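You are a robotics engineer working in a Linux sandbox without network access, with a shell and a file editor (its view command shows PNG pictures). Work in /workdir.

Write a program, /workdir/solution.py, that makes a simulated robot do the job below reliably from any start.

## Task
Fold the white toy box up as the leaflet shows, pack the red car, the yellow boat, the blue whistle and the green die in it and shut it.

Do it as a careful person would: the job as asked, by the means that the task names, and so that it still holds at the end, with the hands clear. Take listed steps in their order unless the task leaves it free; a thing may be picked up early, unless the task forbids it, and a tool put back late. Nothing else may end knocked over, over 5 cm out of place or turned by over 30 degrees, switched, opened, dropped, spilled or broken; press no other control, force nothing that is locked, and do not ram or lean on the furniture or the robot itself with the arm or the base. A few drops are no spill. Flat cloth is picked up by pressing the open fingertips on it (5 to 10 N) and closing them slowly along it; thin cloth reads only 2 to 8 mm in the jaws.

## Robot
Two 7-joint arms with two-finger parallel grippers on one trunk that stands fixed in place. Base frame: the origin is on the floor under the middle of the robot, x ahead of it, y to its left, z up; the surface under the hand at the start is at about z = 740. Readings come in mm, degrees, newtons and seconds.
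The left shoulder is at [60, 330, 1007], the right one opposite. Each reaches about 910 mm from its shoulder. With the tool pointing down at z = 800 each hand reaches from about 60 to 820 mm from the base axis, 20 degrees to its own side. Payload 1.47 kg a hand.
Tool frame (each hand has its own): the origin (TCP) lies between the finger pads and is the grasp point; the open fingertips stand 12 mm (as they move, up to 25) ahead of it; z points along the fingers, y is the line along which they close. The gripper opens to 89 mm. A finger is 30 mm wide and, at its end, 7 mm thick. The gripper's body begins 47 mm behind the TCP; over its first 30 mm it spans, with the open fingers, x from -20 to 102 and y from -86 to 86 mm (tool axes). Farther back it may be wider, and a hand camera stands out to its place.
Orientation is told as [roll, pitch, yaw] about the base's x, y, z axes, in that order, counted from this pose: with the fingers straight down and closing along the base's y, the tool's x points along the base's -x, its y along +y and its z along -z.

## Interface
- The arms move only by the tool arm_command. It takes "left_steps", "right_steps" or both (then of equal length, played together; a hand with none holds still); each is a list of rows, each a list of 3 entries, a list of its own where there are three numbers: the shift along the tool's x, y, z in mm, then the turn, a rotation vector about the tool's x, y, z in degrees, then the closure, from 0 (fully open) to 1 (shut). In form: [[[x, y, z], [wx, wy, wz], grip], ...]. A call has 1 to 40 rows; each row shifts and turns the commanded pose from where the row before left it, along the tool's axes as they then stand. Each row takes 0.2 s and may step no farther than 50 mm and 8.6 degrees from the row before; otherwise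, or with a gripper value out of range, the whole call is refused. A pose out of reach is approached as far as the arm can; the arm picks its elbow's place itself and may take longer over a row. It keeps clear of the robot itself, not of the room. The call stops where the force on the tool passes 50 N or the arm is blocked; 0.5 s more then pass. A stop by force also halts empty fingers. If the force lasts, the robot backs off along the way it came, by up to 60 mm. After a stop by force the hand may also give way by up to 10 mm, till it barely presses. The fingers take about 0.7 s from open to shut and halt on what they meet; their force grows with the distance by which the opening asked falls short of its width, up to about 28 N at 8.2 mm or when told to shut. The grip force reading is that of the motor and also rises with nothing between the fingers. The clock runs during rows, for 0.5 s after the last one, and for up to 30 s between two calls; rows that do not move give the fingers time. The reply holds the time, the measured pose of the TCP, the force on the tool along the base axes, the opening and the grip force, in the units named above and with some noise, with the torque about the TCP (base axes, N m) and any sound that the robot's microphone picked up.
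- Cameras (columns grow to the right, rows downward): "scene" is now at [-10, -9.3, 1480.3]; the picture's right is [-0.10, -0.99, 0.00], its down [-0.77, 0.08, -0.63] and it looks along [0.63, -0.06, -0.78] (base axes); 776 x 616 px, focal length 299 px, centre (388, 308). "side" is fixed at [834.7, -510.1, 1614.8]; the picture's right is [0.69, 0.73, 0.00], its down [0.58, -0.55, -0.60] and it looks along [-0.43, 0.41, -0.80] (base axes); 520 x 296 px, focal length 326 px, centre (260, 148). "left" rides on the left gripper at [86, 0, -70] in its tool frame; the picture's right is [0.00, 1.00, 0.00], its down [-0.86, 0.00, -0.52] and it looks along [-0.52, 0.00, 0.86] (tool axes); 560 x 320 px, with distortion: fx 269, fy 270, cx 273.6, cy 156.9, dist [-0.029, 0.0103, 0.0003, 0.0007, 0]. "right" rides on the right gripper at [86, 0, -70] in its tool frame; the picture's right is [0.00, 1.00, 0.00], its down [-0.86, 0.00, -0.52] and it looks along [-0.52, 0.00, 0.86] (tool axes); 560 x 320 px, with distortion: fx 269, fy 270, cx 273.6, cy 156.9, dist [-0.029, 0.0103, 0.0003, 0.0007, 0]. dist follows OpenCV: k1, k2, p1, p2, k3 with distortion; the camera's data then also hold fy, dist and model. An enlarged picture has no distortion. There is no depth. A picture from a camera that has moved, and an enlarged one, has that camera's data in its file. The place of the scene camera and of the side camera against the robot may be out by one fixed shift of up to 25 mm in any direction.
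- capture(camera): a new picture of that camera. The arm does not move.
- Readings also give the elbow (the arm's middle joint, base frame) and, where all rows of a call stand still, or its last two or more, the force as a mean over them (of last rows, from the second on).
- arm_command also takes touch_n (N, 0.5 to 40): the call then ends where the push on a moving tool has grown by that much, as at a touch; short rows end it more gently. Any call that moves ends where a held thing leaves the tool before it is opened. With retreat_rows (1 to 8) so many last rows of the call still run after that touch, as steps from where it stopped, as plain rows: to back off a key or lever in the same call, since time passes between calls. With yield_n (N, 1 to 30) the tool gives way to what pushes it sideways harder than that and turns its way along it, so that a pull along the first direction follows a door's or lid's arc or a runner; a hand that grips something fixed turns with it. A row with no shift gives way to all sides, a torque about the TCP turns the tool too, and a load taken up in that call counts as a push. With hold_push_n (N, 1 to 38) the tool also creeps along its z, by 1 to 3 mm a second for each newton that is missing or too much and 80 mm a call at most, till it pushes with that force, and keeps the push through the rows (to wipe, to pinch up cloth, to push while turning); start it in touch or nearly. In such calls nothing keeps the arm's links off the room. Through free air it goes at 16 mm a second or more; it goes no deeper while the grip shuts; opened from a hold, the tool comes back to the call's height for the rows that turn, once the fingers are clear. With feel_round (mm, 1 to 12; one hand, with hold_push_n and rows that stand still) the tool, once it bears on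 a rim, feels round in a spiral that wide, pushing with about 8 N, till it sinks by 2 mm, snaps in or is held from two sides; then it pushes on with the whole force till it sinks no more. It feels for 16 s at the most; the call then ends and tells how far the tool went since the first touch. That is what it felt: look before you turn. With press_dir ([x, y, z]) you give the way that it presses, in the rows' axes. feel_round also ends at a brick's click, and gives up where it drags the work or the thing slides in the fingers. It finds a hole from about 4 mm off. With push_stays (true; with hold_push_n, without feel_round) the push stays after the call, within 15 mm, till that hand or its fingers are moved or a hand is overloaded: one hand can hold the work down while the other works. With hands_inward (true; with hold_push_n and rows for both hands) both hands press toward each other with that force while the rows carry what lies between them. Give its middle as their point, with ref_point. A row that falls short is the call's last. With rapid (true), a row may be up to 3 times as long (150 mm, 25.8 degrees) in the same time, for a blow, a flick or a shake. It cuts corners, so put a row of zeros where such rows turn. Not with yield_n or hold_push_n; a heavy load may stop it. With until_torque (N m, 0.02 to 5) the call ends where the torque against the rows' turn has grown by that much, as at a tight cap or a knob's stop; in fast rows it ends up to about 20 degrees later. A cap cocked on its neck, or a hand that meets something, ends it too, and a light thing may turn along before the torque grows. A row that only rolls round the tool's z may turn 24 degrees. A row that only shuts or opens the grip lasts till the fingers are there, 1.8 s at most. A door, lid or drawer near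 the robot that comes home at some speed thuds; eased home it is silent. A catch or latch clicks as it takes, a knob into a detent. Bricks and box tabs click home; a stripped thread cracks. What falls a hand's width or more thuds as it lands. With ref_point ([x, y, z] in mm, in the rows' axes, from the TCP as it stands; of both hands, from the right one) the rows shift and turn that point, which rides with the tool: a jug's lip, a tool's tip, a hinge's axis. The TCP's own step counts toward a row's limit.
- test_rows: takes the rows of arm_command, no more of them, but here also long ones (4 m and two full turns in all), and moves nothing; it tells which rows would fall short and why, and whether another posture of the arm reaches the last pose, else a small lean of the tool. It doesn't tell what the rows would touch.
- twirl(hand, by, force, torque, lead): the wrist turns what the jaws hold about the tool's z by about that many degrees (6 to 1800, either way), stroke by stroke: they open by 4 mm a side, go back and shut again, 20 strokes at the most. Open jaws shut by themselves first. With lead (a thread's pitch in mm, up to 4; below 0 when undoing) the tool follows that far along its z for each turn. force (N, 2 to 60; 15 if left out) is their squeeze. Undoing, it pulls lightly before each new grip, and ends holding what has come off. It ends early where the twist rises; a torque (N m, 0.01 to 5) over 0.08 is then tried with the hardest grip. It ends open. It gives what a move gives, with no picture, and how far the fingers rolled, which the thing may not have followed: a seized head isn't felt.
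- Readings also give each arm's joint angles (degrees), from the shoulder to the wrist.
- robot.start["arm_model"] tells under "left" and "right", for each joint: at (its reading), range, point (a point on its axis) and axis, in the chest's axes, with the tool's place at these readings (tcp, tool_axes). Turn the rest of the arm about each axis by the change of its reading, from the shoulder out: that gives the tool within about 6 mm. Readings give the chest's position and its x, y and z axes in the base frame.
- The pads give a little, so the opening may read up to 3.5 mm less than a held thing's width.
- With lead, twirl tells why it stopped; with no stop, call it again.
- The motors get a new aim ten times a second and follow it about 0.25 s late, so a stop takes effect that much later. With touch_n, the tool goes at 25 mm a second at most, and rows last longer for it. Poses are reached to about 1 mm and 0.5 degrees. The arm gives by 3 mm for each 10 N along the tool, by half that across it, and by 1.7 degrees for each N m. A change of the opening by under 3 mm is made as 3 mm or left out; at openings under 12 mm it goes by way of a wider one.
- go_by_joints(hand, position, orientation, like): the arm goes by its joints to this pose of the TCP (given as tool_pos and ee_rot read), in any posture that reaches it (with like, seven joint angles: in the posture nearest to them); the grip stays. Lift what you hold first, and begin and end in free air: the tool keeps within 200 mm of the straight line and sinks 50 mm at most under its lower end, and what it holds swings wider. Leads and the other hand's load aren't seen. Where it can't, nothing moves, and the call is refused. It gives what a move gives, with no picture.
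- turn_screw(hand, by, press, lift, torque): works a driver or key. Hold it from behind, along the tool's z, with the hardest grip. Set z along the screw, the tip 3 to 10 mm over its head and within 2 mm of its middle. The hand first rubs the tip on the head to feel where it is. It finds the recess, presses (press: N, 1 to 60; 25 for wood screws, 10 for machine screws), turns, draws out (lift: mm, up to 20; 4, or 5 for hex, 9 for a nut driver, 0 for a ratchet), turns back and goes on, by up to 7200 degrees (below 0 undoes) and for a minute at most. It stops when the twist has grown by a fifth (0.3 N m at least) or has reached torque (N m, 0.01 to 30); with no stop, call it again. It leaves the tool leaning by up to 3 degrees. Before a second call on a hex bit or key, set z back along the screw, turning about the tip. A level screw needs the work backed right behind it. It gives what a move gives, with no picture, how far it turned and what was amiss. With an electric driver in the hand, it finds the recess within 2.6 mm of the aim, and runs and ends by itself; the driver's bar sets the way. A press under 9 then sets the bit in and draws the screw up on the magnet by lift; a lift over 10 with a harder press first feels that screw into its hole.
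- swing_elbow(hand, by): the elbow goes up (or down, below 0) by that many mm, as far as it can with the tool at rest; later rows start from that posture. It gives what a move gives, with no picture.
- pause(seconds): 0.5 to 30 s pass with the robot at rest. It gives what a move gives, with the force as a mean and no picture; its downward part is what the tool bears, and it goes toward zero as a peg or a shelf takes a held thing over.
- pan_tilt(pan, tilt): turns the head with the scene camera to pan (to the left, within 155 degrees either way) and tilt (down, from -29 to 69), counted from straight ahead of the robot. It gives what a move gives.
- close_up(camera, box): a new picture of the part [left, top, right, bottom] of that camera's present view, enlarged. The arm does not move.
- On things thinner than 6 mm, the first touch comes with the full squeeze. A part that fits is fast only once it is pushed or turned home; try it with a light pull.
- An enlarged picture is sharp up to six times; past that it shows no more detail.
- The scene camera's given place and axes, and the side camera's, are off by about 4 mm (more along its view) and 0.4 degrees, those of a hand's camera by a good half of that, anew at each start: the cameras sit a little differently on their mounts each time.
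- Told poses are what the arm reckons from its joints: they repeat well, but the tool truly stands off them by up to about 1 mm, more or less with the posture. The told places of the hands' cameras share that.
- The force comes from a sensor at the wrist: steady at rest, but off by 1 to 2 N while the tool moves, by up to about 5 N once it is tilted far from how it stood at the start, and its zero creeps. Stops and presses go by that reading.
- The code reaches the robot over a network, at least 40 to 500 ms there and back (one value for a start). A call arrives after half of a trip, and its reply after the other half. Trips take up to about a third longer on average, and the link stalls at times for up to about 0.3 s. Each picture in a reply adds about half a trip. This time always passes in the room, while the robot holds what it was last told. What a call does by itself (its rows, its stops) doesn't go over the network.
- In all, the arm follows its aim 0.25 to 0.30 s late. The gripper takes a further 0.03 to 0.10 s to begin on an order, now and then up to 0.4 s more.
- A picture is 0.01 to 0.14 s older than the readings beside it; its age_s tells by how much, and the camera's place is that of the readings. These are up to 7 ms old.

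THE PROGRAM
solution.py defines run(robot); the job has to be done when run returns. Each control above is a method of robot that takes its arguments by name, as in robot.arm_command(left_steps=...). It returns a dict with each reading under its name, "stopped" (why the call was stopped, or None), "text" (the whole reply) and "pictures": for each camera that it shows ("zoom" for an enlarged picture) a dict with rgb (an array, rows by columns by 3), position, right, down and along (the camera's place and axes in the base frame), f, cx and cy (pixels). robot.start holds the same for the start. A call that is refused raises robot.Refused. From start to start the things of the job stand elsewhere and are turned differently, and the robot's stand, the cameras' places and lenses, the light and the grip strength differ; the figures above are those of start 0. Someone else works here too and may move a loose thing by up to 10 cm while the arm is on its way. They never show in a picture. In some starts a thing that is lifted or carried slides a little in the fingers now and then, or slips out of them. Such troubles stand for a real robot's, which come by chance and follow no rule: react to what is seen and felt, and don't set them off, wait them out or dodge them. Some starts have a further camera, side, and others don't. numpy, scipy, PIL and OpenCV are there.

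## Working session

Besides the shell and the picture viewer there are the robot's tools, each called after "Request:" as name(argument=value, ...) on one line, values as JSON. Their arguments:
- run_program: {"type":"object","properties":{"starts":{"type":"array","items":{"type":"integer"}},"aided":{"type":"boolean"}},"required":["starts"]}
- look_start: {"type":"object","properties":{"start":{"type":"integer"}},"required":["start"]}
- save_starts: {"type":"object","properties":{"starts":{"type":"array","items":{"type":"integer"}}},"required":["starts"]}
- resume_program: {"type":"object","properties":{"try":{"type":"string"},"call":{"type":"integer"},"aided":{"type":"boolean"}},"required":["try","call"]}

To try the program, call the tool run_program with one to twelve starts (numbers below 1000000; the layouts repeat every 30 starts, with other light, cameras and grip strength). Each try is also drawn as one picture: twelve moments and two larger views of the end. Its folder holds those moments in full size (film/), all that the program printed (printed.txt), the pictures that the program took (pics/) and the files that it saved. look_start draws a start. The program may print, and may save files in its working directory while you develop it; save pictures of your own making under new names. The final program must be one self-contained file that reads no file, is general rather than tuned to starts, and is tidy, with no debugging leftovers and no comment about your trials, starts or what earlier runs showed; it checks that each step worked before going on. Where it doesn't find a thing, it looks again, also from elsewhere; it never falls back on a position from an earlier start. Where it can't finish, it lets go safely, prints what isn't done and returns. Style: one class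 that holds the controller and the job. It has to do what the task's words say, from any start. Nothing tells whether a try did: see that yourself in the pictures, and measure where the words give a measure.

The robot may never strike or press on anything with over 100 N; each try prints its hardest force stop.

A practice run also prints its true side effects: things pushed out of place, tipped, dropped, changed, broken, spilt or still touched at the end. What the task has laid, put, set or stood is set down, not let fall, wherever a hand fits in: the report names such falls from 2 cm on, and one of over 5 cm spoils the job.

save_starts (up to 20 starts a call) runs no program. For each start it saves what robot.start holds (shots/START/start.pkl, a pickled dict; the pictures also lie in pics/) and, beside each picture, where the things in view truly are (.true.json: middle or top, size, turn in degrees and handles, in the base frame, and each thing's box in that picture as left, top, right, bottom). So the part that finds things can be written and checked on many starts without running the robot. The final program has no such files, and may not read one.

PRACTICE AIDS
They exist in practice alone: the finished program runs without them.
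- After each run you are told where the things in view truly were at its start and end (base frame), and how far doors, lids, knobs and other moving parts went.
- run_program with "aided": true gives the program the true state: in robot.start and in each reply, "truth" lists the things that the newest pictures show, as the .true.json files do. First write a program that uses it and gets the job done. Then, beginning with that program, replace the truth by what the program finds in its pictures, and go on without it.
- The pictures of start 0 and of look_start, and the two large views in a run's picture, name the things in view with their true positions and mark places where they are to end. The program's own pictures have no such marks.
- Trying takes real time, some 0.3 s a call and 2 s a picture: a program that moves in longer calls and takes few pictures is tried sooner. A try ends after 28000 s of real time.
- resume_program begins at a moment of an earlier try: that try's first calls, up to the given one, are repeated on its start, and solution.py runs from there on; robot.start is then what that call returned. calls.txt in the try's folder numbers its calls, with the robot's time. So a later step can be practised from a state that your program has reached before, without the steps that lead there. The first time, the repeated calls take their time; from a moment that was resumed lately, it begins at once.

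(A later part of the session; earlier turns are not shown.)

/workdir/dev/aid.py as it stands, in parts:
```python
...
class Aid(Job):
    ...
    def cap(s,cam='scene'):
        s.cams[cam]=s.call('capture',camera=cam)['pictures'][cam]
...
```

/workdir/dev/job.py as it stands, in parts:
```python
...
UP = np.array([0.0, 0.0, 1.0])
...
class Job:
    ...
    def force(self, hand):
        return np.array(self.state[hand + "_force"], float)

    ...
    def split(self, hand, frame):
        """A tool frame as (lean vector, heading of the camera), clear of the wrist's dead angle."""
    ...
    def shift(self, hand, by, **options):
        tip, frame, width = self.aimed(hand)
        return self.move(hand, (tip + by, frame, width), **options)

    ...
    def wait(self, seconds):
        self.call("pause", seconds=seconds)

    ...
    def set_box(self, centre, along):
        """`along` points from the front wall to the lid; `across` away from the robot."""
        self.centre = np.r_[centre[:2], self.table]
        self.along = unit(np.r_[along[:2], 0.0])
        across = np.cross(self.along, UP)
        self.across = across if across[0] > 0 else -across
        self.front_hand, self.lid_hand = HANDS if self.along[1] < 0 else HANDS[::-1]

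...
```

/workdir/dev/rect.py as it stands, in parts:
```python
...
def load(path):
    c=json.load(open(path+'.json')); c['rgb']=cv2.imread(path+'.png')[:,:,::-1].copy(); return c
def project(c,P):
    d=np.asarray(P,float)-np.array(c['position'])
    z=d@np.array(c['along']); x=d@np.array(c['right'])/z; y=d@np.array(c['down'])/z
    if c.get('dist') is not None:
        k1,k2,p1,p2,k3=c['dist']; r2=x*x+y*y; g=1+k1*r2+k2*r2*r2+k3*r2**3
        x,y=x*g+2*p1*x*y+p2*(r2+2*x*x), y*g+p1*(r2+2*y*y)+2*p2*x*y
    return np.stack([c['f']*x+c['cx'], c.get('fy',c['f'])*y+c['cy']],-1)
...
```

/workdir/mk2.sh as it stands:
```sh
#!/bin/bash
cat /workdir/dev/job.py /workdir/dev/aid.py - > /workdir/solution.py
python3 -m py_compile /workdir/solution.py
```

Request:
resume_program(try="046_start1", call=257, aided=true)

```text
start 1: the program ran to its end; ended at 641 s after 11 calls; force stops 0; side effects: order box lid is still touched; picture: runs/049_start1/film.png
truly, at the start (base frame, mm): white toy box middle [557.0, 73.0, 741.0], turned 179.0 degrees; red car middle [514.0, 417.0, 749.0], turned -73.0 degrees; white toy box inside top [557.0, 72.0, 742.0], turned 179.0 degrees; yellow boat middle [820.0, -345.0, 750.0], turned -41.0 degrees; blue whistle middle [647.0, -408.0, 748.0], turned -94.0 degrees; green die middle [678.0, 366.0, 750.0], turned 95.0 degrees; white toy box inner wall middle [561.0, 227.0, 741.0], turned to -0.0 degrees (shut 90.0, open 0.0); white toy box right front ear middle [448.0, 174.0, 741.0], turned to -0.0 degrees (shut 90.0, open 0.0); white toy box wall top middle [560.0, 199.0, 741.0], turned to -0.0 degrees (shut 90.0, open 0.0); white toy box front wall middle [559.0, 171.0, 741.0], turned to -0.0 degrees (shut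 90.0, open 0.0); white toy box right lid wing middle [450.0, -121.0, 741.0], turned to 0.0 degrees (shut 90.0, open 0.0); white toy box lid flap middle [550.0, -210.0, 741.0], turned to 0.0 degrees (shut 90.0, open 0.0); white toy box right side middle [445.0, 75.0, 741.0], turned to -0.0 degrees (shut 90.0, open 0.0); white toy box left front ear middle [671.0, 169.0, 741.0], turned to -0.0 degrees (shut 90.0, open 0.0); white toy box lid middle [552.0, -120.0, 741.0], turned to 0.0 degrees (shut 90.0, open 0.0); white toy box right back ear middle [443.0, -22.0, 741.0], turned to 0.0 degrees (shut 90.0, open 0.0)
truly, at the end (base frame, mm): white toy box middle [533.0, 52.0, 741.0], turned -180.0 degrees; red car middle [514.0, 417.0, 749.0], turned -73.0 degrees; yellow boat middle [820.0, -345.0, 750.0], turned -41.0 degrees; blue whistle middle [647.0, -408.0, 748.0], turned -94.0 degrees; white toy box wall top middle [533.0, 122.0, 793.0], turned to 81.5 degrees (shut 90.0, open 0.0); white toy box inner wall middle [533.0, 119.0, 768.0], turned to 97.7 degrees (shut 90.0, open 0.0); white toy box lid flap middle [533.0, 114.0, 765.0], turned to 88.1 degrees (shut 90.0, open 0.0); white toy box front wall middle [533.0, 124.0, 767.0], turned to 89.5 degrees (shut 90.0, open 0.0); white toy box lid middle [533.0, 46.0, 790.0], turned to 94.6 degrees (shut 90.0, open 0.0); white toy box left front ear middle [590.0, 122.0, 767.0], turned to 89.6 degrees (shut 90.0, open 0.0); white toy box left lid wing middle [617.0, 49.0, 770.0], turned to 88.1 degrees (shut 90.0, open 0.0); white toy box right lid wing middle [451.0, 49.0, 770.0], turned to 89.5 degrees (shut 90.0, open 0.0); white toy box left side middle [620.0, 52.0, 767.0], turned to 89.5 degrees (shut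 90.0, open 0.0); white toy box right side middle [447.0, 51.0, 767.0], turned to 89.5 degrees (shut 90.0, open 0.0); white toy box back wall middle [533.0, -21.0, 767.0], turned to 88.0 degrees (shut 90.0, open 0.0); white toy box left back ear middle [592.0, -18.0, 767.0], turned to 89.5 degrees (shut 90.0, open 0.0)
truly, parts that move: white toy box inner wall turns from 90 (shut) to 0 (open) degrees: -0 at the start, -0 to 97.7 on the way, 97.7 at the end; white toy box right front ear turns from 90 (shut) to 0 (open) degrees: -0 at the start, -0 to -0 on the way, -0 at the end; white toy box wall top turns from 90 (shut) to 0 (open) degrees: -0 at the start, -0 to 81.5 on the way, 81.5 at the end; white toy box front wall turns from 90 (shut) to 0 (open) degrees: -0 at the start, -0 to 89.5 on the way, 89.5 at the end; white toy box right lid wing turns from 90 (shut) to 0 (open) degrees: 0 at the start, 0 to 89.5 on the way, 89.5 at the end; white toy box lid flap turns from 90 (shut) to 0 (open) degrees: 0 at the start, 0 to 91.8 on the way, 88.1 at the end; white toy box right side turns from 90 (shut) to 0 (open) degrees: -0 at the start, -0 to 89.5 on the way, 89.5 at the end; white toy box left front ear turns from 90 (shut) to 0 (open) degrees: -0 at the start, -0 to 89.6 on the way, 89.6 at the end
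11 640s close_up L[0 0 0] R[ 4  3 11]  box[533  52 741] -180/0  [('4.40 times; it has an f, cx and cy of its own', '')]
ANGLES Rs=89.5 Ls=89.5 fw=89.5 top=81.5 in=97.7 bw=88.1 lid=94.5 flap=88.2 Lw=88.1 Rw=89.5
```

```bash
cd /workdir && cat runs/049*/log.txt | cut -c1-500
```

```text
1 572s capture L[0 0 0] R[ 0  0 -1] lid=89 top=82 flap=90 Rw=90 in=98 fw=90 Rs=89 Lw=88 bw=88 Ls=89   [('taken', '')]
    [87.5, 88.9, 90.3] [533.0, 46.0, 797.0] [533.0, 115.0, 780.0] None
2 603s pause L[0 0 0] R[ 0  0 -1]    
    [87.5, 88.9, 90.3] [533.0, 46.0, 797.0] [533.0, 115.0, 780.0] None
4 608s r[  0.1 -54.8  68.2] w0 e190 L[0 0 0] R[1 0 0]    
5 609s r[  0.  -54.9  50.6] w0 e187 L[0 0 0] R[1 1 0] lid=94   
    [87.9, 93.8, 89.4] [533.0, 46.0, 791.0] [533.0, 114.0, 767.0] None
6 611s r[  0.3 -57.3  47.8] w0 e188 L[0 0 0] R[-2 -1 24] lid=92 flap=92 bw=91   
    [90.6, 92.1, 91.8] [533.0, 49.0, 790.0] [533.0, 115.0, 765.0] None
7 637s pause L[0 0 0] R[ 0  1 23]    
    [90.5, 92.2, 90.9] [534.0, 49.0, 790.0] [533.0, 116.0, 765.0] None
8 638s r[  0.8 -57.   47.9] w0 e188 L[0 0 0] R[ 1  1 19] flap=90   
    [90.1, 92.6, 90.5] [534.0, 48.0, 790.0] [533.0, 115.0, 765.0] None
9 639s r[  0.9 -55.5  48. ] w0 e189 L[0 0 0] R[ 2  2 16] lid=94 flap=88 bw=88   
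    [88.4, 94.3, 88.5] [534.0, 47.0, 790.0] [533.0, 115.0, 765.0] None
10 640s r[  0.7 -55.   48.1] w0 e189 L[0 0 0] R[ 4  3 11]    
    ~~~~^^^
  File "solution.py", line 557, in body
    j.shift(h,3*UP,speed=20); show()
    ~~~~~~~^^^^^^^^^^^^^^^^^
  File "solution.py", line 127, in shift
    return self.move(hand, (tip + by, frame, width), **options)
           ~~~~~~~~~^^^^^^^^^^^^^^^^^^^^^^^^^^^^^^^^^^^^^^^^^^^
  File "solution.py", line 118, in move
    raise Trouble("the %s hand did not get there: %s" % (hand, reply["stopped"] or "%.0f mm short" % miss))
<run_path>.Trouble: the right hand did not get there: 9 mm short

11 640s close_up L[0 0 0] R[ 4  3 11]  box[533  52 741] -180/0  [('4.40 times; it has an f, cx and cy of its own', '')]
ANGLES Rs=89.5 Ls=89.5 fw=89.5 top=81.5 in=97.7 bw=88.1 lid=94.5 flap=88.2 Lw=88.1 Rw=89.5
```

```bash
cd /workdir && ./mk2.sh <<'EOF'
def body(j):
    j.cap(); j.set_box(np.array([533.,52,741]),np.array([0,-1.,0]))
    def show():
        print('   ',[j.T.get(k,{}).get('now') for k in ('back wall','lid','lid flap')],j.T['lid']['centre'],j.T['lid flap']['centre'],j.force(h))
    h=j.lid_hand
    show()
    for i in range(11):
        j.shift(h,2.5*UP,speed=20,loose=40); show()
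    j.shift(h,50*UP,loose=40); show()
    j.wait(10); j.cap(); show()
    print({k:v for k,v in j.T['lid'].items()})
EOF
```

```text
(no output)
```

Request:
resume_program(try="049_start1", call=267, aided=true)

```text
start 1: the program ran to its end; ended at 666 s after 15 calls; force stops 0; side effects: none; picture: runs/050_start1/film.png
truly, at the start (base frame, mm): white toy box middle [557.0, 73.0, 741.0], turned 179.0 degrees; red car middle [514.0, 417.0, 749.0], turned -73.0 degrees; white toy box inside top [557.0, 72.0, 742.0], turned 179.0 degrees; yellow boat middle [820.0, -345.0, 750.0], turned -41.0 degrees; blue whistle middle [647.0, -408.0, 748.0], turned -94.0 degrees; green die middle [678.0, 366.0, 750.0], turned 95.0 degrees; white toy box inner wall middle [561.0, 227.0, 741.0], turned to -0.0 degrees (shut 90.0, open 0.0); white toy box right front ear middle [448.0, 174.0, 741.0], turned to -0.0 degrees (shut 90.0, open 0.0); white toy box wall top middle [560.0, 199.0, 741.0], turned to -0.0 degrees (shut 90.0, open 0.0); white toy box front wall middle [559.0, 171.0, 741.0], turned to -0.0 degrees (shut 90.0, open 0.0); white toy box right lid wing middle [450.0, -121.0, 741.0], turned to 0.0 degrees (shut 90.0, open 0.0); white toy box lid flap middle [550.0, -210.0, 741.0], turned to 0.0 degrees (shut 90.0, open 0.0); white toy box right side middle [445.0, 75.0, 741.0], turned to -0.0 degrees (shut 90.0, open 0.0); white toy box left front ear middle [671.0, 169.0, 741.0], turned to -0.0 degrees (shut 90.0, open 0.0); white toy box lid middle [552.0, -120.0, 741.0], turned to 0.0 degrees (shut 90.0, open 0.0); white toy box right back ear middle [443.0, -22.0, 741.0], turned to 0.0 degrees (shut 90.0, open 0.0)
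truly, at the end (base frame, mm): white toy box middle [529.0, 48.0, 741.0], turned -180.0 degrees; red car middle [514.0, 417.0, 749.0], turned -73.0 degrees; yellow boat middle [820.0, -345.0, 750.0], turned -41.0 degrees; blue whistle middle [647.0, -408.0, 748.0], turned -94.0 degrees; white toy box wall top middle [529.0, 118.0, 793.0], turned to 81.4 degrees (shut 90.0, open 0.0); white toy box lid middle [529.0, 42.0, 794.0], turned to 91.3 degrees (shut 90.0, open 0.0); white toy box lid flap middle [529.0, 112.0, 774.0], turned to 88.5 degrees (shut 90.0, open 0.0); white toy box inner wall middle [529.0, 115.0, 768.0], turned to 97.7 degrees (shut 90.0, open 0.0); white toy box front wall middle [529.0, 120.0, 767.0], turned to 89.5 degrees (shut 90.0, open 0.0); white toy box left front ear middle [586.0, 118.0, 767.0], turned to 89.6 degrees (shut 90.0, open 0.0); white toy box left lid wing middle [612.0, 47.0, 774.0], turned to 88.0 degrees (shut 90.0, open 0.0); white toy box right lid wing middle [447.0, 46.0, 774.0], turned to 89.5 degrees (shut 90.0, open 0.0); white toy box left side middle [615.0, 49.0, 767.0], turned to 89.6 degrees (shut 90.0, open 0.0); white toy box right side middle [443.0, 48.0, 767.0], turned to 89.6 degrees (shut 90.0, open 0.0); white toy box back wall middle [530.0, -25.0, 767.0], turned to 87.6 degrees (shut 90.0, open 0.0); white toy box left back ear middle [588.0, -22.0, 767.0], turned to 89.5 degrees (shut 90.0, open 0.0)
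truly, parts that move: white toy box inner wall turns from 90 (shut) to 0 (open) degrees: -0 at the start, -0 to 97.7 on the way, 97.7 at the end; white toy box right front ear turns from 90 (shut) to 0 (open) degrees: -0 at the start, -0 to -0 on the way, -0 at the end; white toy box wall top turns from 90 (shut) to 0 (open) degrees: -0 at the start, -0 to 81.5 on the way, 81.4 at the end; white toy box front wall turns from 90 (shut) to 0 (open) degrees: -0 at the start, -0 to 89.5 on the way, 89.5 at the end; white toy box right lid wing turns from 90 (shut) to 0 (open) degrees: 0 at the start, 0 to 89.5 on the way, 89.5 at the end; white toy box lid flap turns from 90 (shut) to 0 (open) degrees: 0 at the start, 0 to 91.8 on the way, 88.5 at the end; white toy box right side turns from 90 (shut) to 0 (open) degrees: -0 at the start, -0 to 89.6 on the way, 89.6 at the end; white toy box left front ear turns from 90 (shut) to 0 (open) degrees: -0 at the start, -0 to 89.6 on the way, 89.6 at the end
{'name': 'white toy box lid', 'centre': [529.0, 42.0, 794.0], 'moves': 'turns', 'axis': [-1.0, -0.01, 0.0], 'pivot': [530.0, -26.0, 793.0], 'now': 91.3, 'shut_open': [90.0, 0.0]}
ANGLES Rs=89.6 Ls=89.6 fw=89.5 top=81.4 in=97.7 bw=87.6 lid=91.3 flap=88.5 Lw=88.0 Rw=89.5
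```

```bash
cd /workdir && cat runs/050*/log.txt | cut -c1-500
```

```text
1 640s capture L[0 0 0] R[ 4  3 11] top=82 in=98 flap=88 fw=90 lid=94 Lw=88 Rw=90 Ls=90 Rs=90 bw=88   [('taken', '')]
    [88.1, 94.5, 88.2] [533.0, 46.0, 790.0] [533.0, 114.0, 765.0] [ 3.9  3.2 11.3]
2 642s r[  0.5 -54.6  48.2] w0 e189 L[0 0 0] R[3 2 9]    
    [87.9, 94.6, 88.0] [533.0, 46.0, 790.0] [533.0, 114.0, 765.0] [3.2 2.5 9.4]
3 643s r[ -1.4 -53.6  48.4] w0 e189 L[0 0 0] R[3 2 6]    
    [87.9, 94.7, 88.0] [532.0, 45.0, 790.0] [532.0, 113.0, 765.0] [2.6 2.5 6.2]
4 644s r[ -2.3 -52.7  48.4] w0 e189 L[0 0 0] R[2 1 4]    
    [87.8, 94.7, 87.9] [531.0, 44.0, 790.0] [530.0, 112.0, 765.0] [1.7 1.  4.5]
5 645s r[ -3.5 -51.4  48.6] w0 e190 L[0 0 0] R[1 0 2]    
    [87.8, 94.7, 87.8] [530.0, 43.0, 790.0] [529.0, 111.0, 765.0] [0.6 0.5 1.9]
6 646s r[ -4.1 -51.1  49.2] w0 e190 L[0 0 0] R[0 0 0]    
    [87.8, 94.6, 87.8] [529.0, 43.0, 790.0] [529.0, 111.0, 765.0] [-0.1  0.2 -0.5]
7 647s r[ -3.5 -51.4  52.2] w0 e190 L[0 0 0] R[0 0 0] lid=93   
    [87.7, 93.2, 87.8] [529.0, 43.0, 792.0] [529.0, 111.0, 769.0] [ 0.2  0.4 -0.3]
8 648s r[ -3.5 -51.4  55.5] w0 e191 L[0 0 0] R[1 1 0] lid=92   
    [87.7, 91.8, 88.0] [529.0, 42.0, 794.0] [529.0, 112.0, 772.0] [ 0.8  0.8 -0.1]
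9 650s r[ -3.4 -51.4  57.3] w0 e191 L[0 0 0] R[0 0 0]    
    [87.6, 91.3, 88.5] [529.0, 42.0, 794.0] [529.0, 112.0, 774.0] [ 0.   0.5 -0.5]
10 651s r[ -3.4 -51.2  59.4] w0 e191 L[0 0 0] R[ 0  0 -1]    
    [87.6, 91.3, 88.5] [529.0, 42.0, 794.0] [529.0, 112.0, 774.0] [ 0.  -0.1 -0.6]
11 652s r[ -3.7 -51.1  62.4] w0 e192 L[0 0 0] R[0 0 0]    
    [87.6, 91.3, 88.5] [529.0, 42.0, 794.0] [529.0, 112.0, 774.0] [ 0.1 -0.2 -0.4]
12 653s r[ -3.9 -51.   64.3] w0 e192 L[0 0 0] R[ 0  0 -1]    
    [87.6, 91.3, 88.5] [529.0, 42.0, 794.0] [529.0, 112.0, 774.0] [ 0.3 -0.3 -1. ]
13 654s r[ -3.7 -52.4 114.7] w0 e197 L[0 0 0] R[ 1  0 -1]    
    [87.6, 91.3, 88.5] [529.0, 42.0, 794.0] [529.0, 112.0, 774.0] [ 0.6 -0.5 -1.1]
14 665s pause L[0 0 0] R[0 0 0]    
    [87.6, 91.3, 88.5] [529.0, 42.0, 794.0] [529.0, 112.0, 774.0] [ 0.5 -0.5 -0.5]
{'name': 'white toy box lid', 'centre': [529.0, 42.0, 794.0], 'moves': 'turns', 'axis': [-1.0, -0.01, 0.0], 'pivot': [530.0, -26.0, 793.0], 'now': 91.3, 'shut_open': [90.0, 0.0]}
ANGLES Rs=89.6 Ls=89.6 fw=89.5 top=81.4 in=97.7 bw=87.6 lid=91.3 flap=88.5 Lw=88.0 Rw=89.5
```

```bash
cd /workdir && cat dev/mont.py dev/rect.py dev/top1.py; ls shots/0 shots/0/pics; python3 - <<'EOF'
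import json,glob,numpy as np
for s in range(20):
    T={}
    for f in sorted(glob.glob(f'shots/{s}/pics/*.true.json')):
        d=json.load(open(f))
        for t in (d if isinstance(d,list) else d.get('things',[])): T[t['name']]=t
    o=[]
    for k,t in T.items():
        if k.startswith('white toy box '): continue
        c=t.get('centre') or t.get('top')
        o.append('%s(%d,%d,%d|%d)'%(k.split()[-1][:7],*c,t.get('yaw',0)))
    print(s,' '.join(o))
EOF
```

```text
import sys,glob
from PIL import Image, ImageDraw
# usage: mont.py rundir [cols] [width] [first] [last]
d=glob.glob(f'/workdir/runs/{int(sys.argv[1]):03d}_*')[0]
cols=int(sys.argv[2]) if len(sys.argv)>2 else 3
w=int(sys.argv[3]) if len(sys.argv)>3 else 520
fs=[f for f in sorted(glob.glob(d+'/pics/*.png')) if not f.split('/')[-1].startswith('000')]
if len(sys.argv)>4: fs=fs[int(sys.argv[4]):int(sys.argv[5]) if len(sys.argv)>5 else None]
ims=[Image.open(f).convert('RGB') for f in fs]
ims=[i.resize((w,int(i.height*w/i.width)),Image.LANCZOS) for i in ims]
rows=[ims[i:i+cols] for i in range(0,len(ims),cols)]
o=Image.new('RGB',(cols*w,sum(max(i.height for i in r) for r in rows)))
y=0;k=0
for r in rows:
    for j,i in enumerate(r):
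        o.paste(i,(j*w,y)); ImageDraw.Draw(o).text((j*w+3,y+3),fs[k].split('/')[-1][:-4],fill=(255,0,0)); k+=1
    y+=max(i.height for i in r)
o.save('/workdir/dev/m.png'); print(len(fs),o.size)
import json, numpy as np, cv2, sys
def load(path):
    c=json.load(open(path+'.json')); c['rgb']=cv2.imread(path+'.png')[:,:,::-1].copy(); return c
def project(c,P):
    d=np.asarray(P,float)-np.array(c['position'])
    z=d@np.array(c['along']); x=d@np.array(c['right'])/z; y=d@np.array(c['down'])/z
    if c.get('dist') is not None:
        k1,k2,p1,p2,k3=c['dist']; r2=x*x+y*y; g=1+k1*r2+k2*r2*r2+k3*r2**3
        x,y=x*g+2*p1*x*y+p2*(r2+2*x*x), y*g+p1*(r2+2*y*y)+2*p2*x*y
    return np.stack([c['f']*x+c['cx'], c.get('fy',c['f'])*y+c['cy']],-1)
if __name__=='__main__':
    c=load('runs/002_start0/pics/006_zoom')
    a=np.radians(145.6); R=np.array([[np.cos(a),-np.sin(a),0],[np.sin(a),np.cos(a),0],[0,0,1]])
    s=3
    ys=np.arange(-200,330,1/s); xs=np.arange(-160,160,1/s)
    Y,X=np.meshgrid(ys,xs)
    P=np.stack([X,Y,0*X],-1)@R.T+[565,-50,742]
    uv=project(c,P).astype(np.float32)
    im=cv2.remap(c['rgb'],uv[...,0]-.5,uv[...,1]-.5,cv2.INTER_CUBIC)
    for y in range(-200,330,20):
        cv2.line(im,((y+200)*s,0),((y+200)*s,15),(0,0,255),1); cv2.putText(im,str(y),((y+200)*s-12,28),0,.4,(0,0,255))
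    for x in range(-160,160,20):
        cv2.line(im,(0,(x+160)*s),(15,(x+160)*s),(0,0,255),1); cv2.putText(im,str(x),(18,(x+160)*s+4),0,.4,(0,0,255))
    cv2.imwrite('dev/r.png',im[:,:,::-1])
import sys; sys.path.insert(0,'/workdir/dev')
from rect import *
import pickle
s=int(sys.argv[1])
c=pickle.load(open(f'shots/{s}/start.pkl','rb'))['pictures']['scene']
k=1.5
X,Y=np.meshgrid(np.arange(1000,50,-k),np.arange(700,-700,-k),indexing='ij')
uv=project(c,np.stack([X,Y,740+0*X],-1)).astype(np.float32)
im=cv2.remap(np.ascontiguousarray(c['rgb']),uv[...,0]-.5,uv[...,1]-.5,cv2.INTER_CUBIC)
for x in range(100,1000,100):
    r=int((1000-x)/k); im[r,::4]=(0,255,255); cv2.putText(im,str(x),(0,r),0,.4,(0,255,255))
for y in range(-600,601,100):
    r=int((700-y)/k); im[::4,r]=(0,255,255); cv2.putText(im,str(y),(r,im.shape[0]-3),0,.4,(0,255,255))
cv2.imwrite(sys.argv[2] if len(sys.argv)>2 else 'dev/m.png',im[:,:,::-1])
shots/0:
pics
start.pkl

shots/0/pics:
000_left.json
000_left.png
000_left.true.json
000_right.json
000_right.png
000_right.true.json
000_scene.json
000_scene.png
000_scene.true.json
000_side.json
000_side.png
000_side.true.json
0 box(565,-50,741|146) car(571,210,749|-88) boat(433,-435,750|126) whistle(682,-296,748|-176) die(551,407,750|160)
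1 box(557,73,741|179) car(514,417,749|-73) boat(820,-345,750|-41) whistle(647,-408,748|-94) die(678,366,750|95)
2 box(606,-5,741|148) car(650,374,749|-139) boat(559,-332,750|-19) whistle(683,-329,748|87) die(503,163,750|130)
3 box(623,91,741|143) car(635,339,749|76) boat(590,-243,750|-100) whistle(502,-234,748|153) die(513,366,750|-104)
4 box(528,-16,741|-5) car(402,342,749|-80) boat(594,-256,750|-21) whistle(733,-248,748|135) die(527,325,750|-95)
5 box(627,62,741|172) car(632,335,749|4) boat(690,-357,750|-102) whistle(816,-241,748|102) die(635,275,750|13) plug(522,-645,753|-90) cup(545,-718,754|-90) bearing(712,-660,758|0) pin(699,-590,759|180)
6 box(565,76,741|-164) car(403,69,749|112) boat(738,-352,750|125) whistle(681,-280,748|130) die(541,306,750|176) plug(422,-645,753|-90) bearing(484,-660,758|0) pin(503,-590,759|0)
7 box(596,38,741|-180) car(589,310,749|68) boat(404,-240,750|-148) whistle(438,-395,748|125) die(761,361,750|-149)
8 box(591,186,741|159) car(703,428,749|12) boat(696,-179,750|-80) whistle(530,-194,748|92) die(439,272,750|-20)
9 box(499,52,741|6) car(674,319,749|123) boat(725,-340,750|122) whistle(470,-367,748|-24) die(690,408,750|-21)
10 box(590,180,741|151) car(652,471,749|-91) boat(560,-195,750|-119) whistle(704,-268,748|70) die(582,395,750|11)
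11 box(526,55,741|-150) car(775,404,749|167) boat(439,-159,750|104) whistle(805,-176,748|62) die(467,384,750|-172)
12 box(553,47,741|-171) car(541,370,749|126) boat(698,-386,750|34) whistle(650,-324,748|177) die(518,260,750|82)
13 box(416,-34,741|-160) car(420,374,749|-160) boat(664,-239,750|-44) whistle(324,-376,748|-75) die(499,242,750|-19)
14 box(615,82,741|179) car(703,464,749|-144) boat(824,-263,750|-36) whistle(528,-275,748|-16) die(608,404,750|45)
15 box(661,72,741|161) car(638,365,749|-111) boat(506,-19,751|30) whistle(591,-335,748|161) die(556,454,750|-153)
16 box(612,48,741|177) car(690,305,749|59) boat(521,-322,750|27) whistle(411,7,748|69) die(428,402,750|22)
17 box(554,-29,741|10) car(594,323,749|152) boat(559,-297,750|-81) whistle(484,-306,748|146) die(680,380,750|-37)
18 box(642,101,741|158) car(711,370,749|82) boat(514,-292,750|115) whistle(622,-399,748|-19) die(520,342,750|163)
19 box(556,162,741|-171) car(721,357,749|129) boat(630,-226,750|31) whistle(458,-311,748|18) die(450,386,750|118)
```

```bash
cd /workdir && cat > dev/tops.py <<'EOF'
import sys; sys.path.insert(0,'/workdir/dev')
from rect import *
import pickle
ims=[]
for s in map(int,sys.argv[1:]):
    c=pickle.load(open(f'shots/{s}/start.pkl','rb'))['pictures']['scene']
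    k=2.8
    X,Y=np.meshgrid(np.arange(1050,150,-k),np.arange(700,-700,-k),indexing='ij')
    uv=project(c,np.stack([X,Y,740+0*X],-1)).astype(np.float32)
    im=cv2.remap(np.ascontiguousarray(c['rgb']),uv[...,0]-.5,uv[...,1]-.5,cv2.INTER_CUBIC)
    for x in range(200,1100,200):
        r=int((1050-x)/k); im[r,::6]=(0,255,255); cv2.putText(im,str(x),(0,r),0,.35,(0,255,255))
    for y in range(-500,601,500):
        r=int((700-y)/k); im[::6,r]=(0,255,255)
    cv2.putText(im,str(s),(30,20),0,.7,(255,0,0),2)
    ims.append(im)
while len(ims)%3: ims.append(ims[0]*0)
cv2.imwrite('dev/m.png',np.vstack([np.hstack(ims[i:i+3]) for i in range(0,len(ims),3)])[:,:,::-1])
EOF
python3 dev/tops.py 0 1 2 3 4 5 6 7 8 9 10 11 && cp dev/m.png dev/m1.png && python3 dev/tops.py 12 13 14 15 16 17 18 19
```

```text
(no output)
```

View /workdir/dev/m1.png

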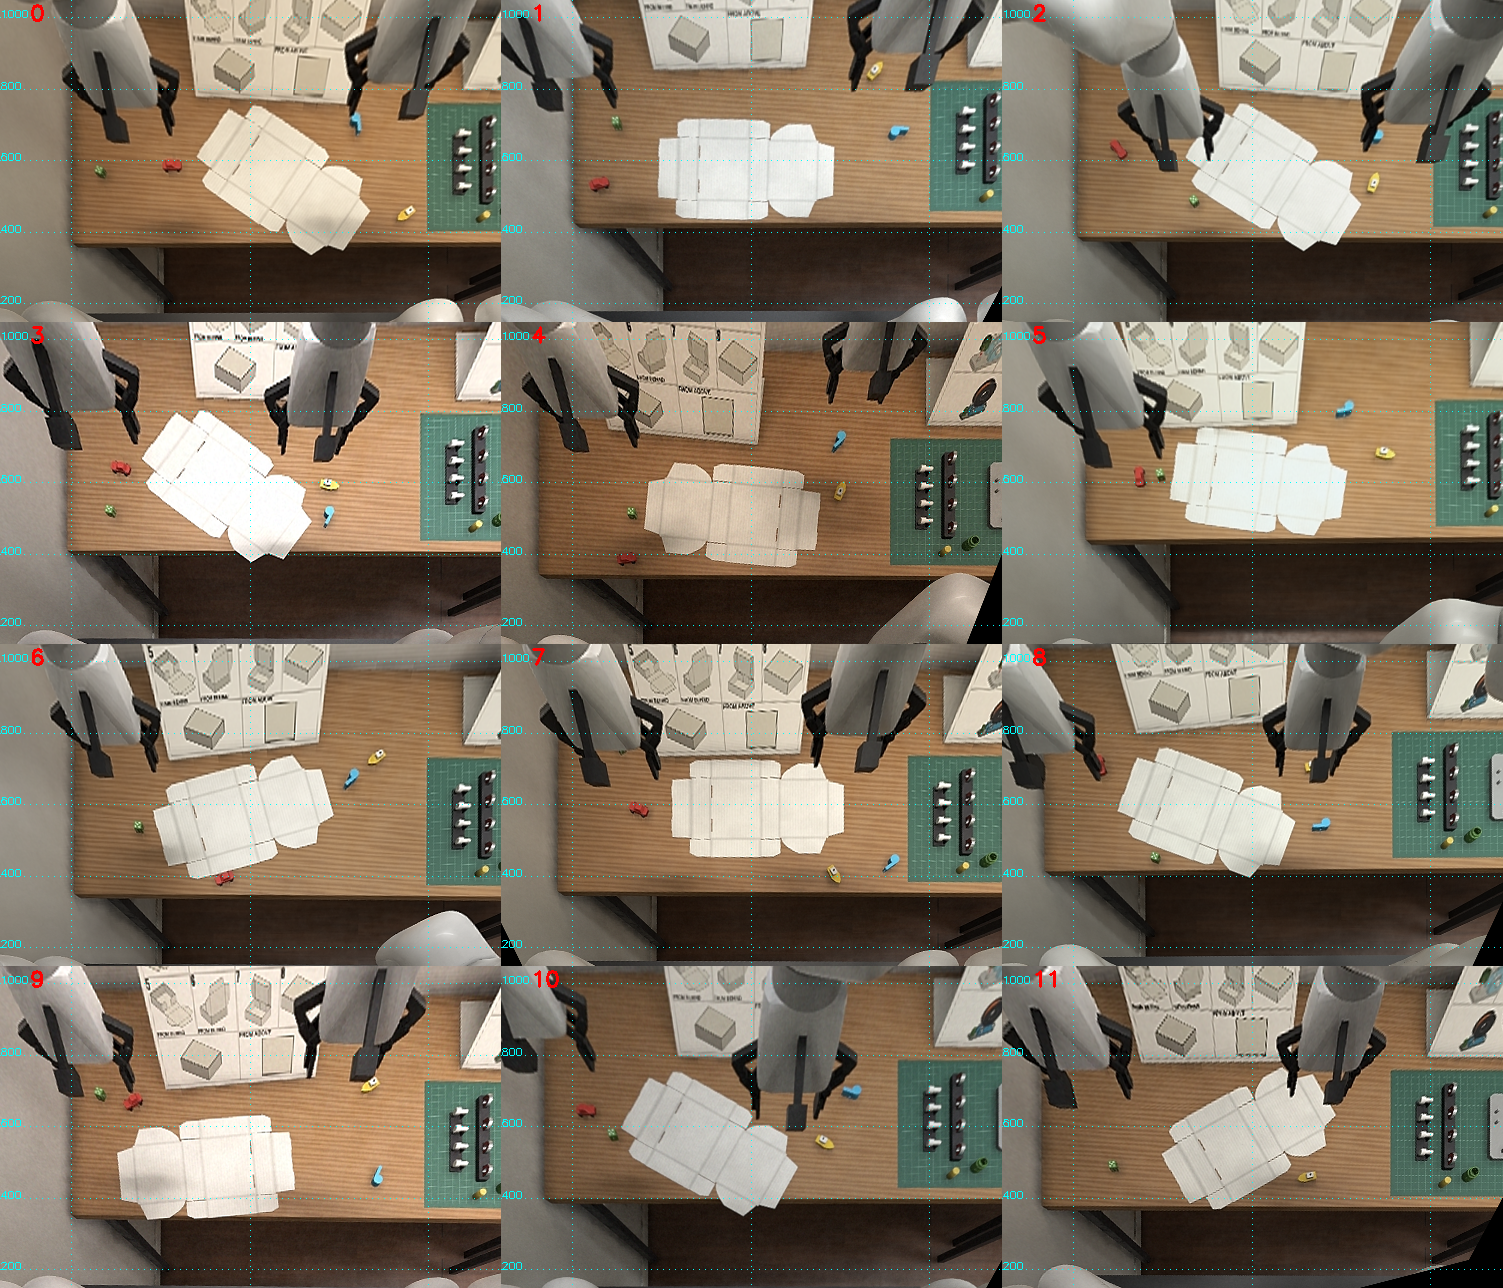

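View /workdir/dev/m.png

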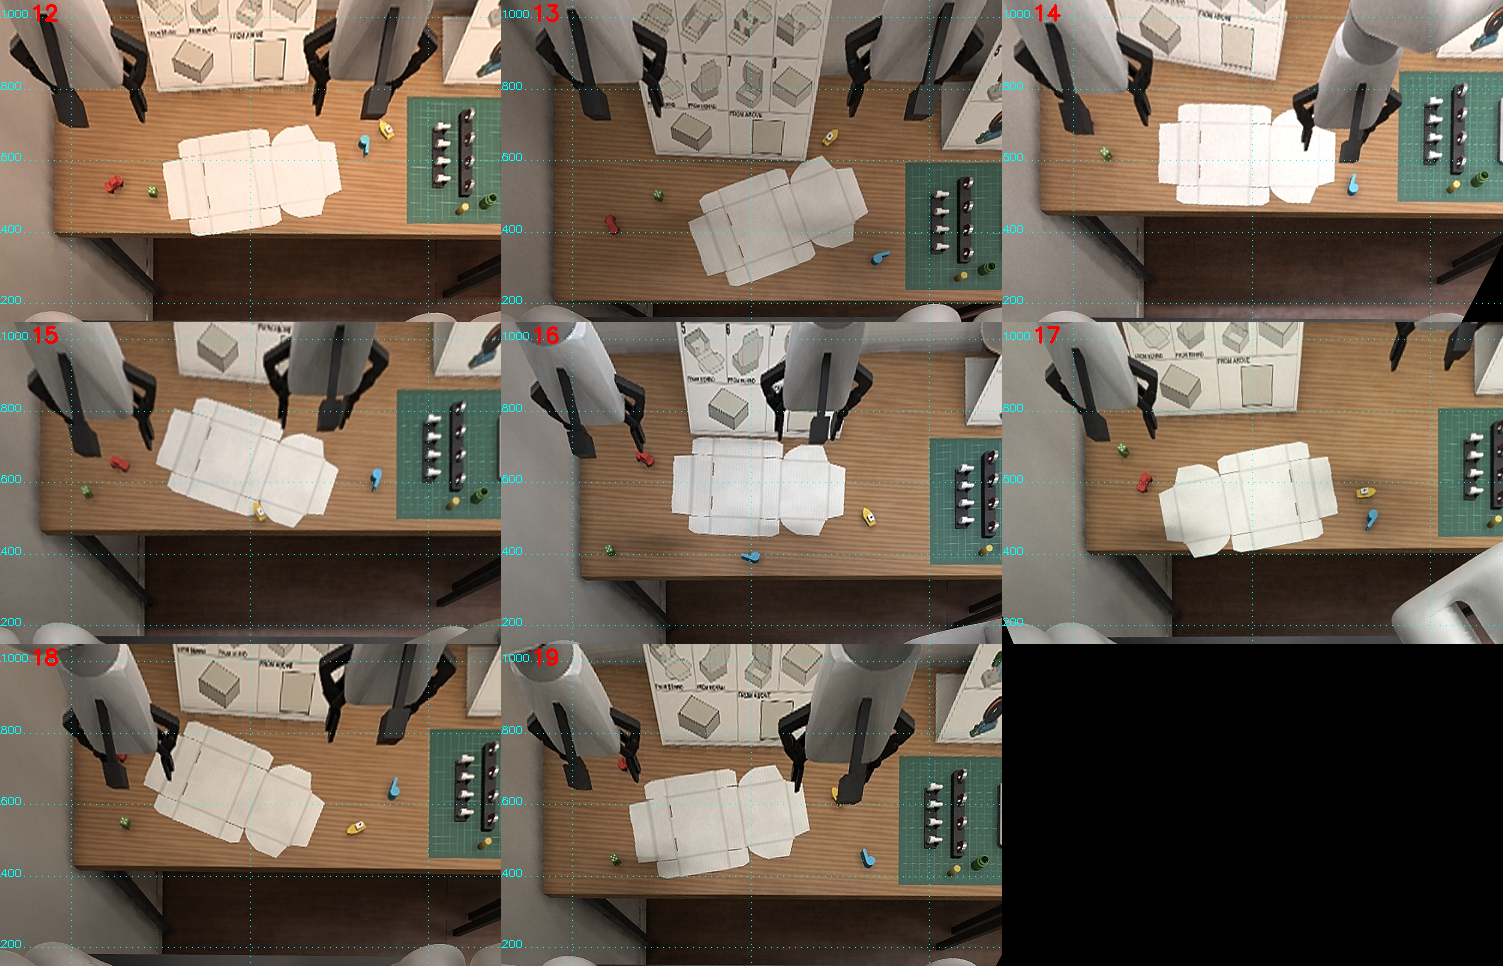

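```bash
cd /workdir && python3 dev/rect.py && ls runs/*/pics/*zoom.png | wc -l; cat runs/044_start1/pics/260_zoom.json; cat shots/0/pics/000_left.json; python3 -c "
import pickle
d=pickle.load(open('shots/0/start.pkl','rb')); print(d.keys()); print(d['pictures']['left'].keys()); print(d['arm_model']['left'])"
```

```text
88
{"position": [-10.4, 7.6, 1480.1], "right": [0.0826, -0.9966, 0.0], "down": [-0.7764, -0.0643, -0.6269], "along": [0.6248, 0.0518, -0.7791], "f": 1638.9, "cx": 331.2, "cy": 266.5, "age_s": 0.04}{"position": [340.4, 179.8, 1090.4], "right": [0.0001, 1.0, -0.0022], "down": [0.8569, 0.001, 0.5154], "along": [0.5154, -0.002, -0.8569], "f": 269.0, "cx": 273.6, "cy": 156.9, "fy": 270.0, "dist": [-0.029, 0.0103, 0.0003, 0.0007, 0], "model": "radial", "age_s": 0.027}dict_keys(['stopped', 'text', 'clock', 'left_tool_pos', 'left_ee_rot', 'left_force', 'left_ft_torque', 'left_gripper_width', 'left_gripper_force', 'left_joint angles', 'left_elbow', 'right_tool_pos', 'right_ee_rot', 'right_force', 'right_ft_torque', 'right_gripper_width', 'right_gripper_force', 'right_joint angles', 'right_elbow', 'chest position', 'chest axes', 'head pan, tilt', 'pictures', 'arm_model'])
dict_keys(['position', 'right', 'down', 'along', 'f', 'cx', 'cy', 'fy', 'dist', 'model', 'age_s', 'rgb'])
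{'at': [38.9, -16.47, -14.91, 124.53, -4.28, 71.61, -154.0], 'range': [[-175.0, 175.0], [-116.0, 118.0], [-175.0, 175.0], [-3.0, 181.0], [-175.0, 175.0], [-95.0, 178.0], [-175.0, 175.0]], 'point': [[60.0, 330.0, 0.0], [60.0, 330.0, 0.0], [-4.6, 382.2, 281.0], [41.7, 362.1, 295.4], [358.3, 214.5, 259.8], [358.3, 214.5, 259.8], [426.4, 181.1, 162.6]], 'axis': [[0.0, 0.0, -1.0], [0.628, 0.7783, 0.0], [0.2206, -0.178, -0.959], [0.4148, 0.907, -0.0729], [-0.8523, 0.4153, 0.3179], [0.4374, 0.8993, -0.0022], [0.0032, 0.0009, 1.0]], 'slides': [False, False, False, False, False, False, False], 'tcp': [425.9, 181.0, 12.8], 'tool_axes': [[-1.0, -0.0012, 0.0032], [-0.0012, 1.0, -0.0009], [-0.0032, -0.0009, -1.0]]}
```

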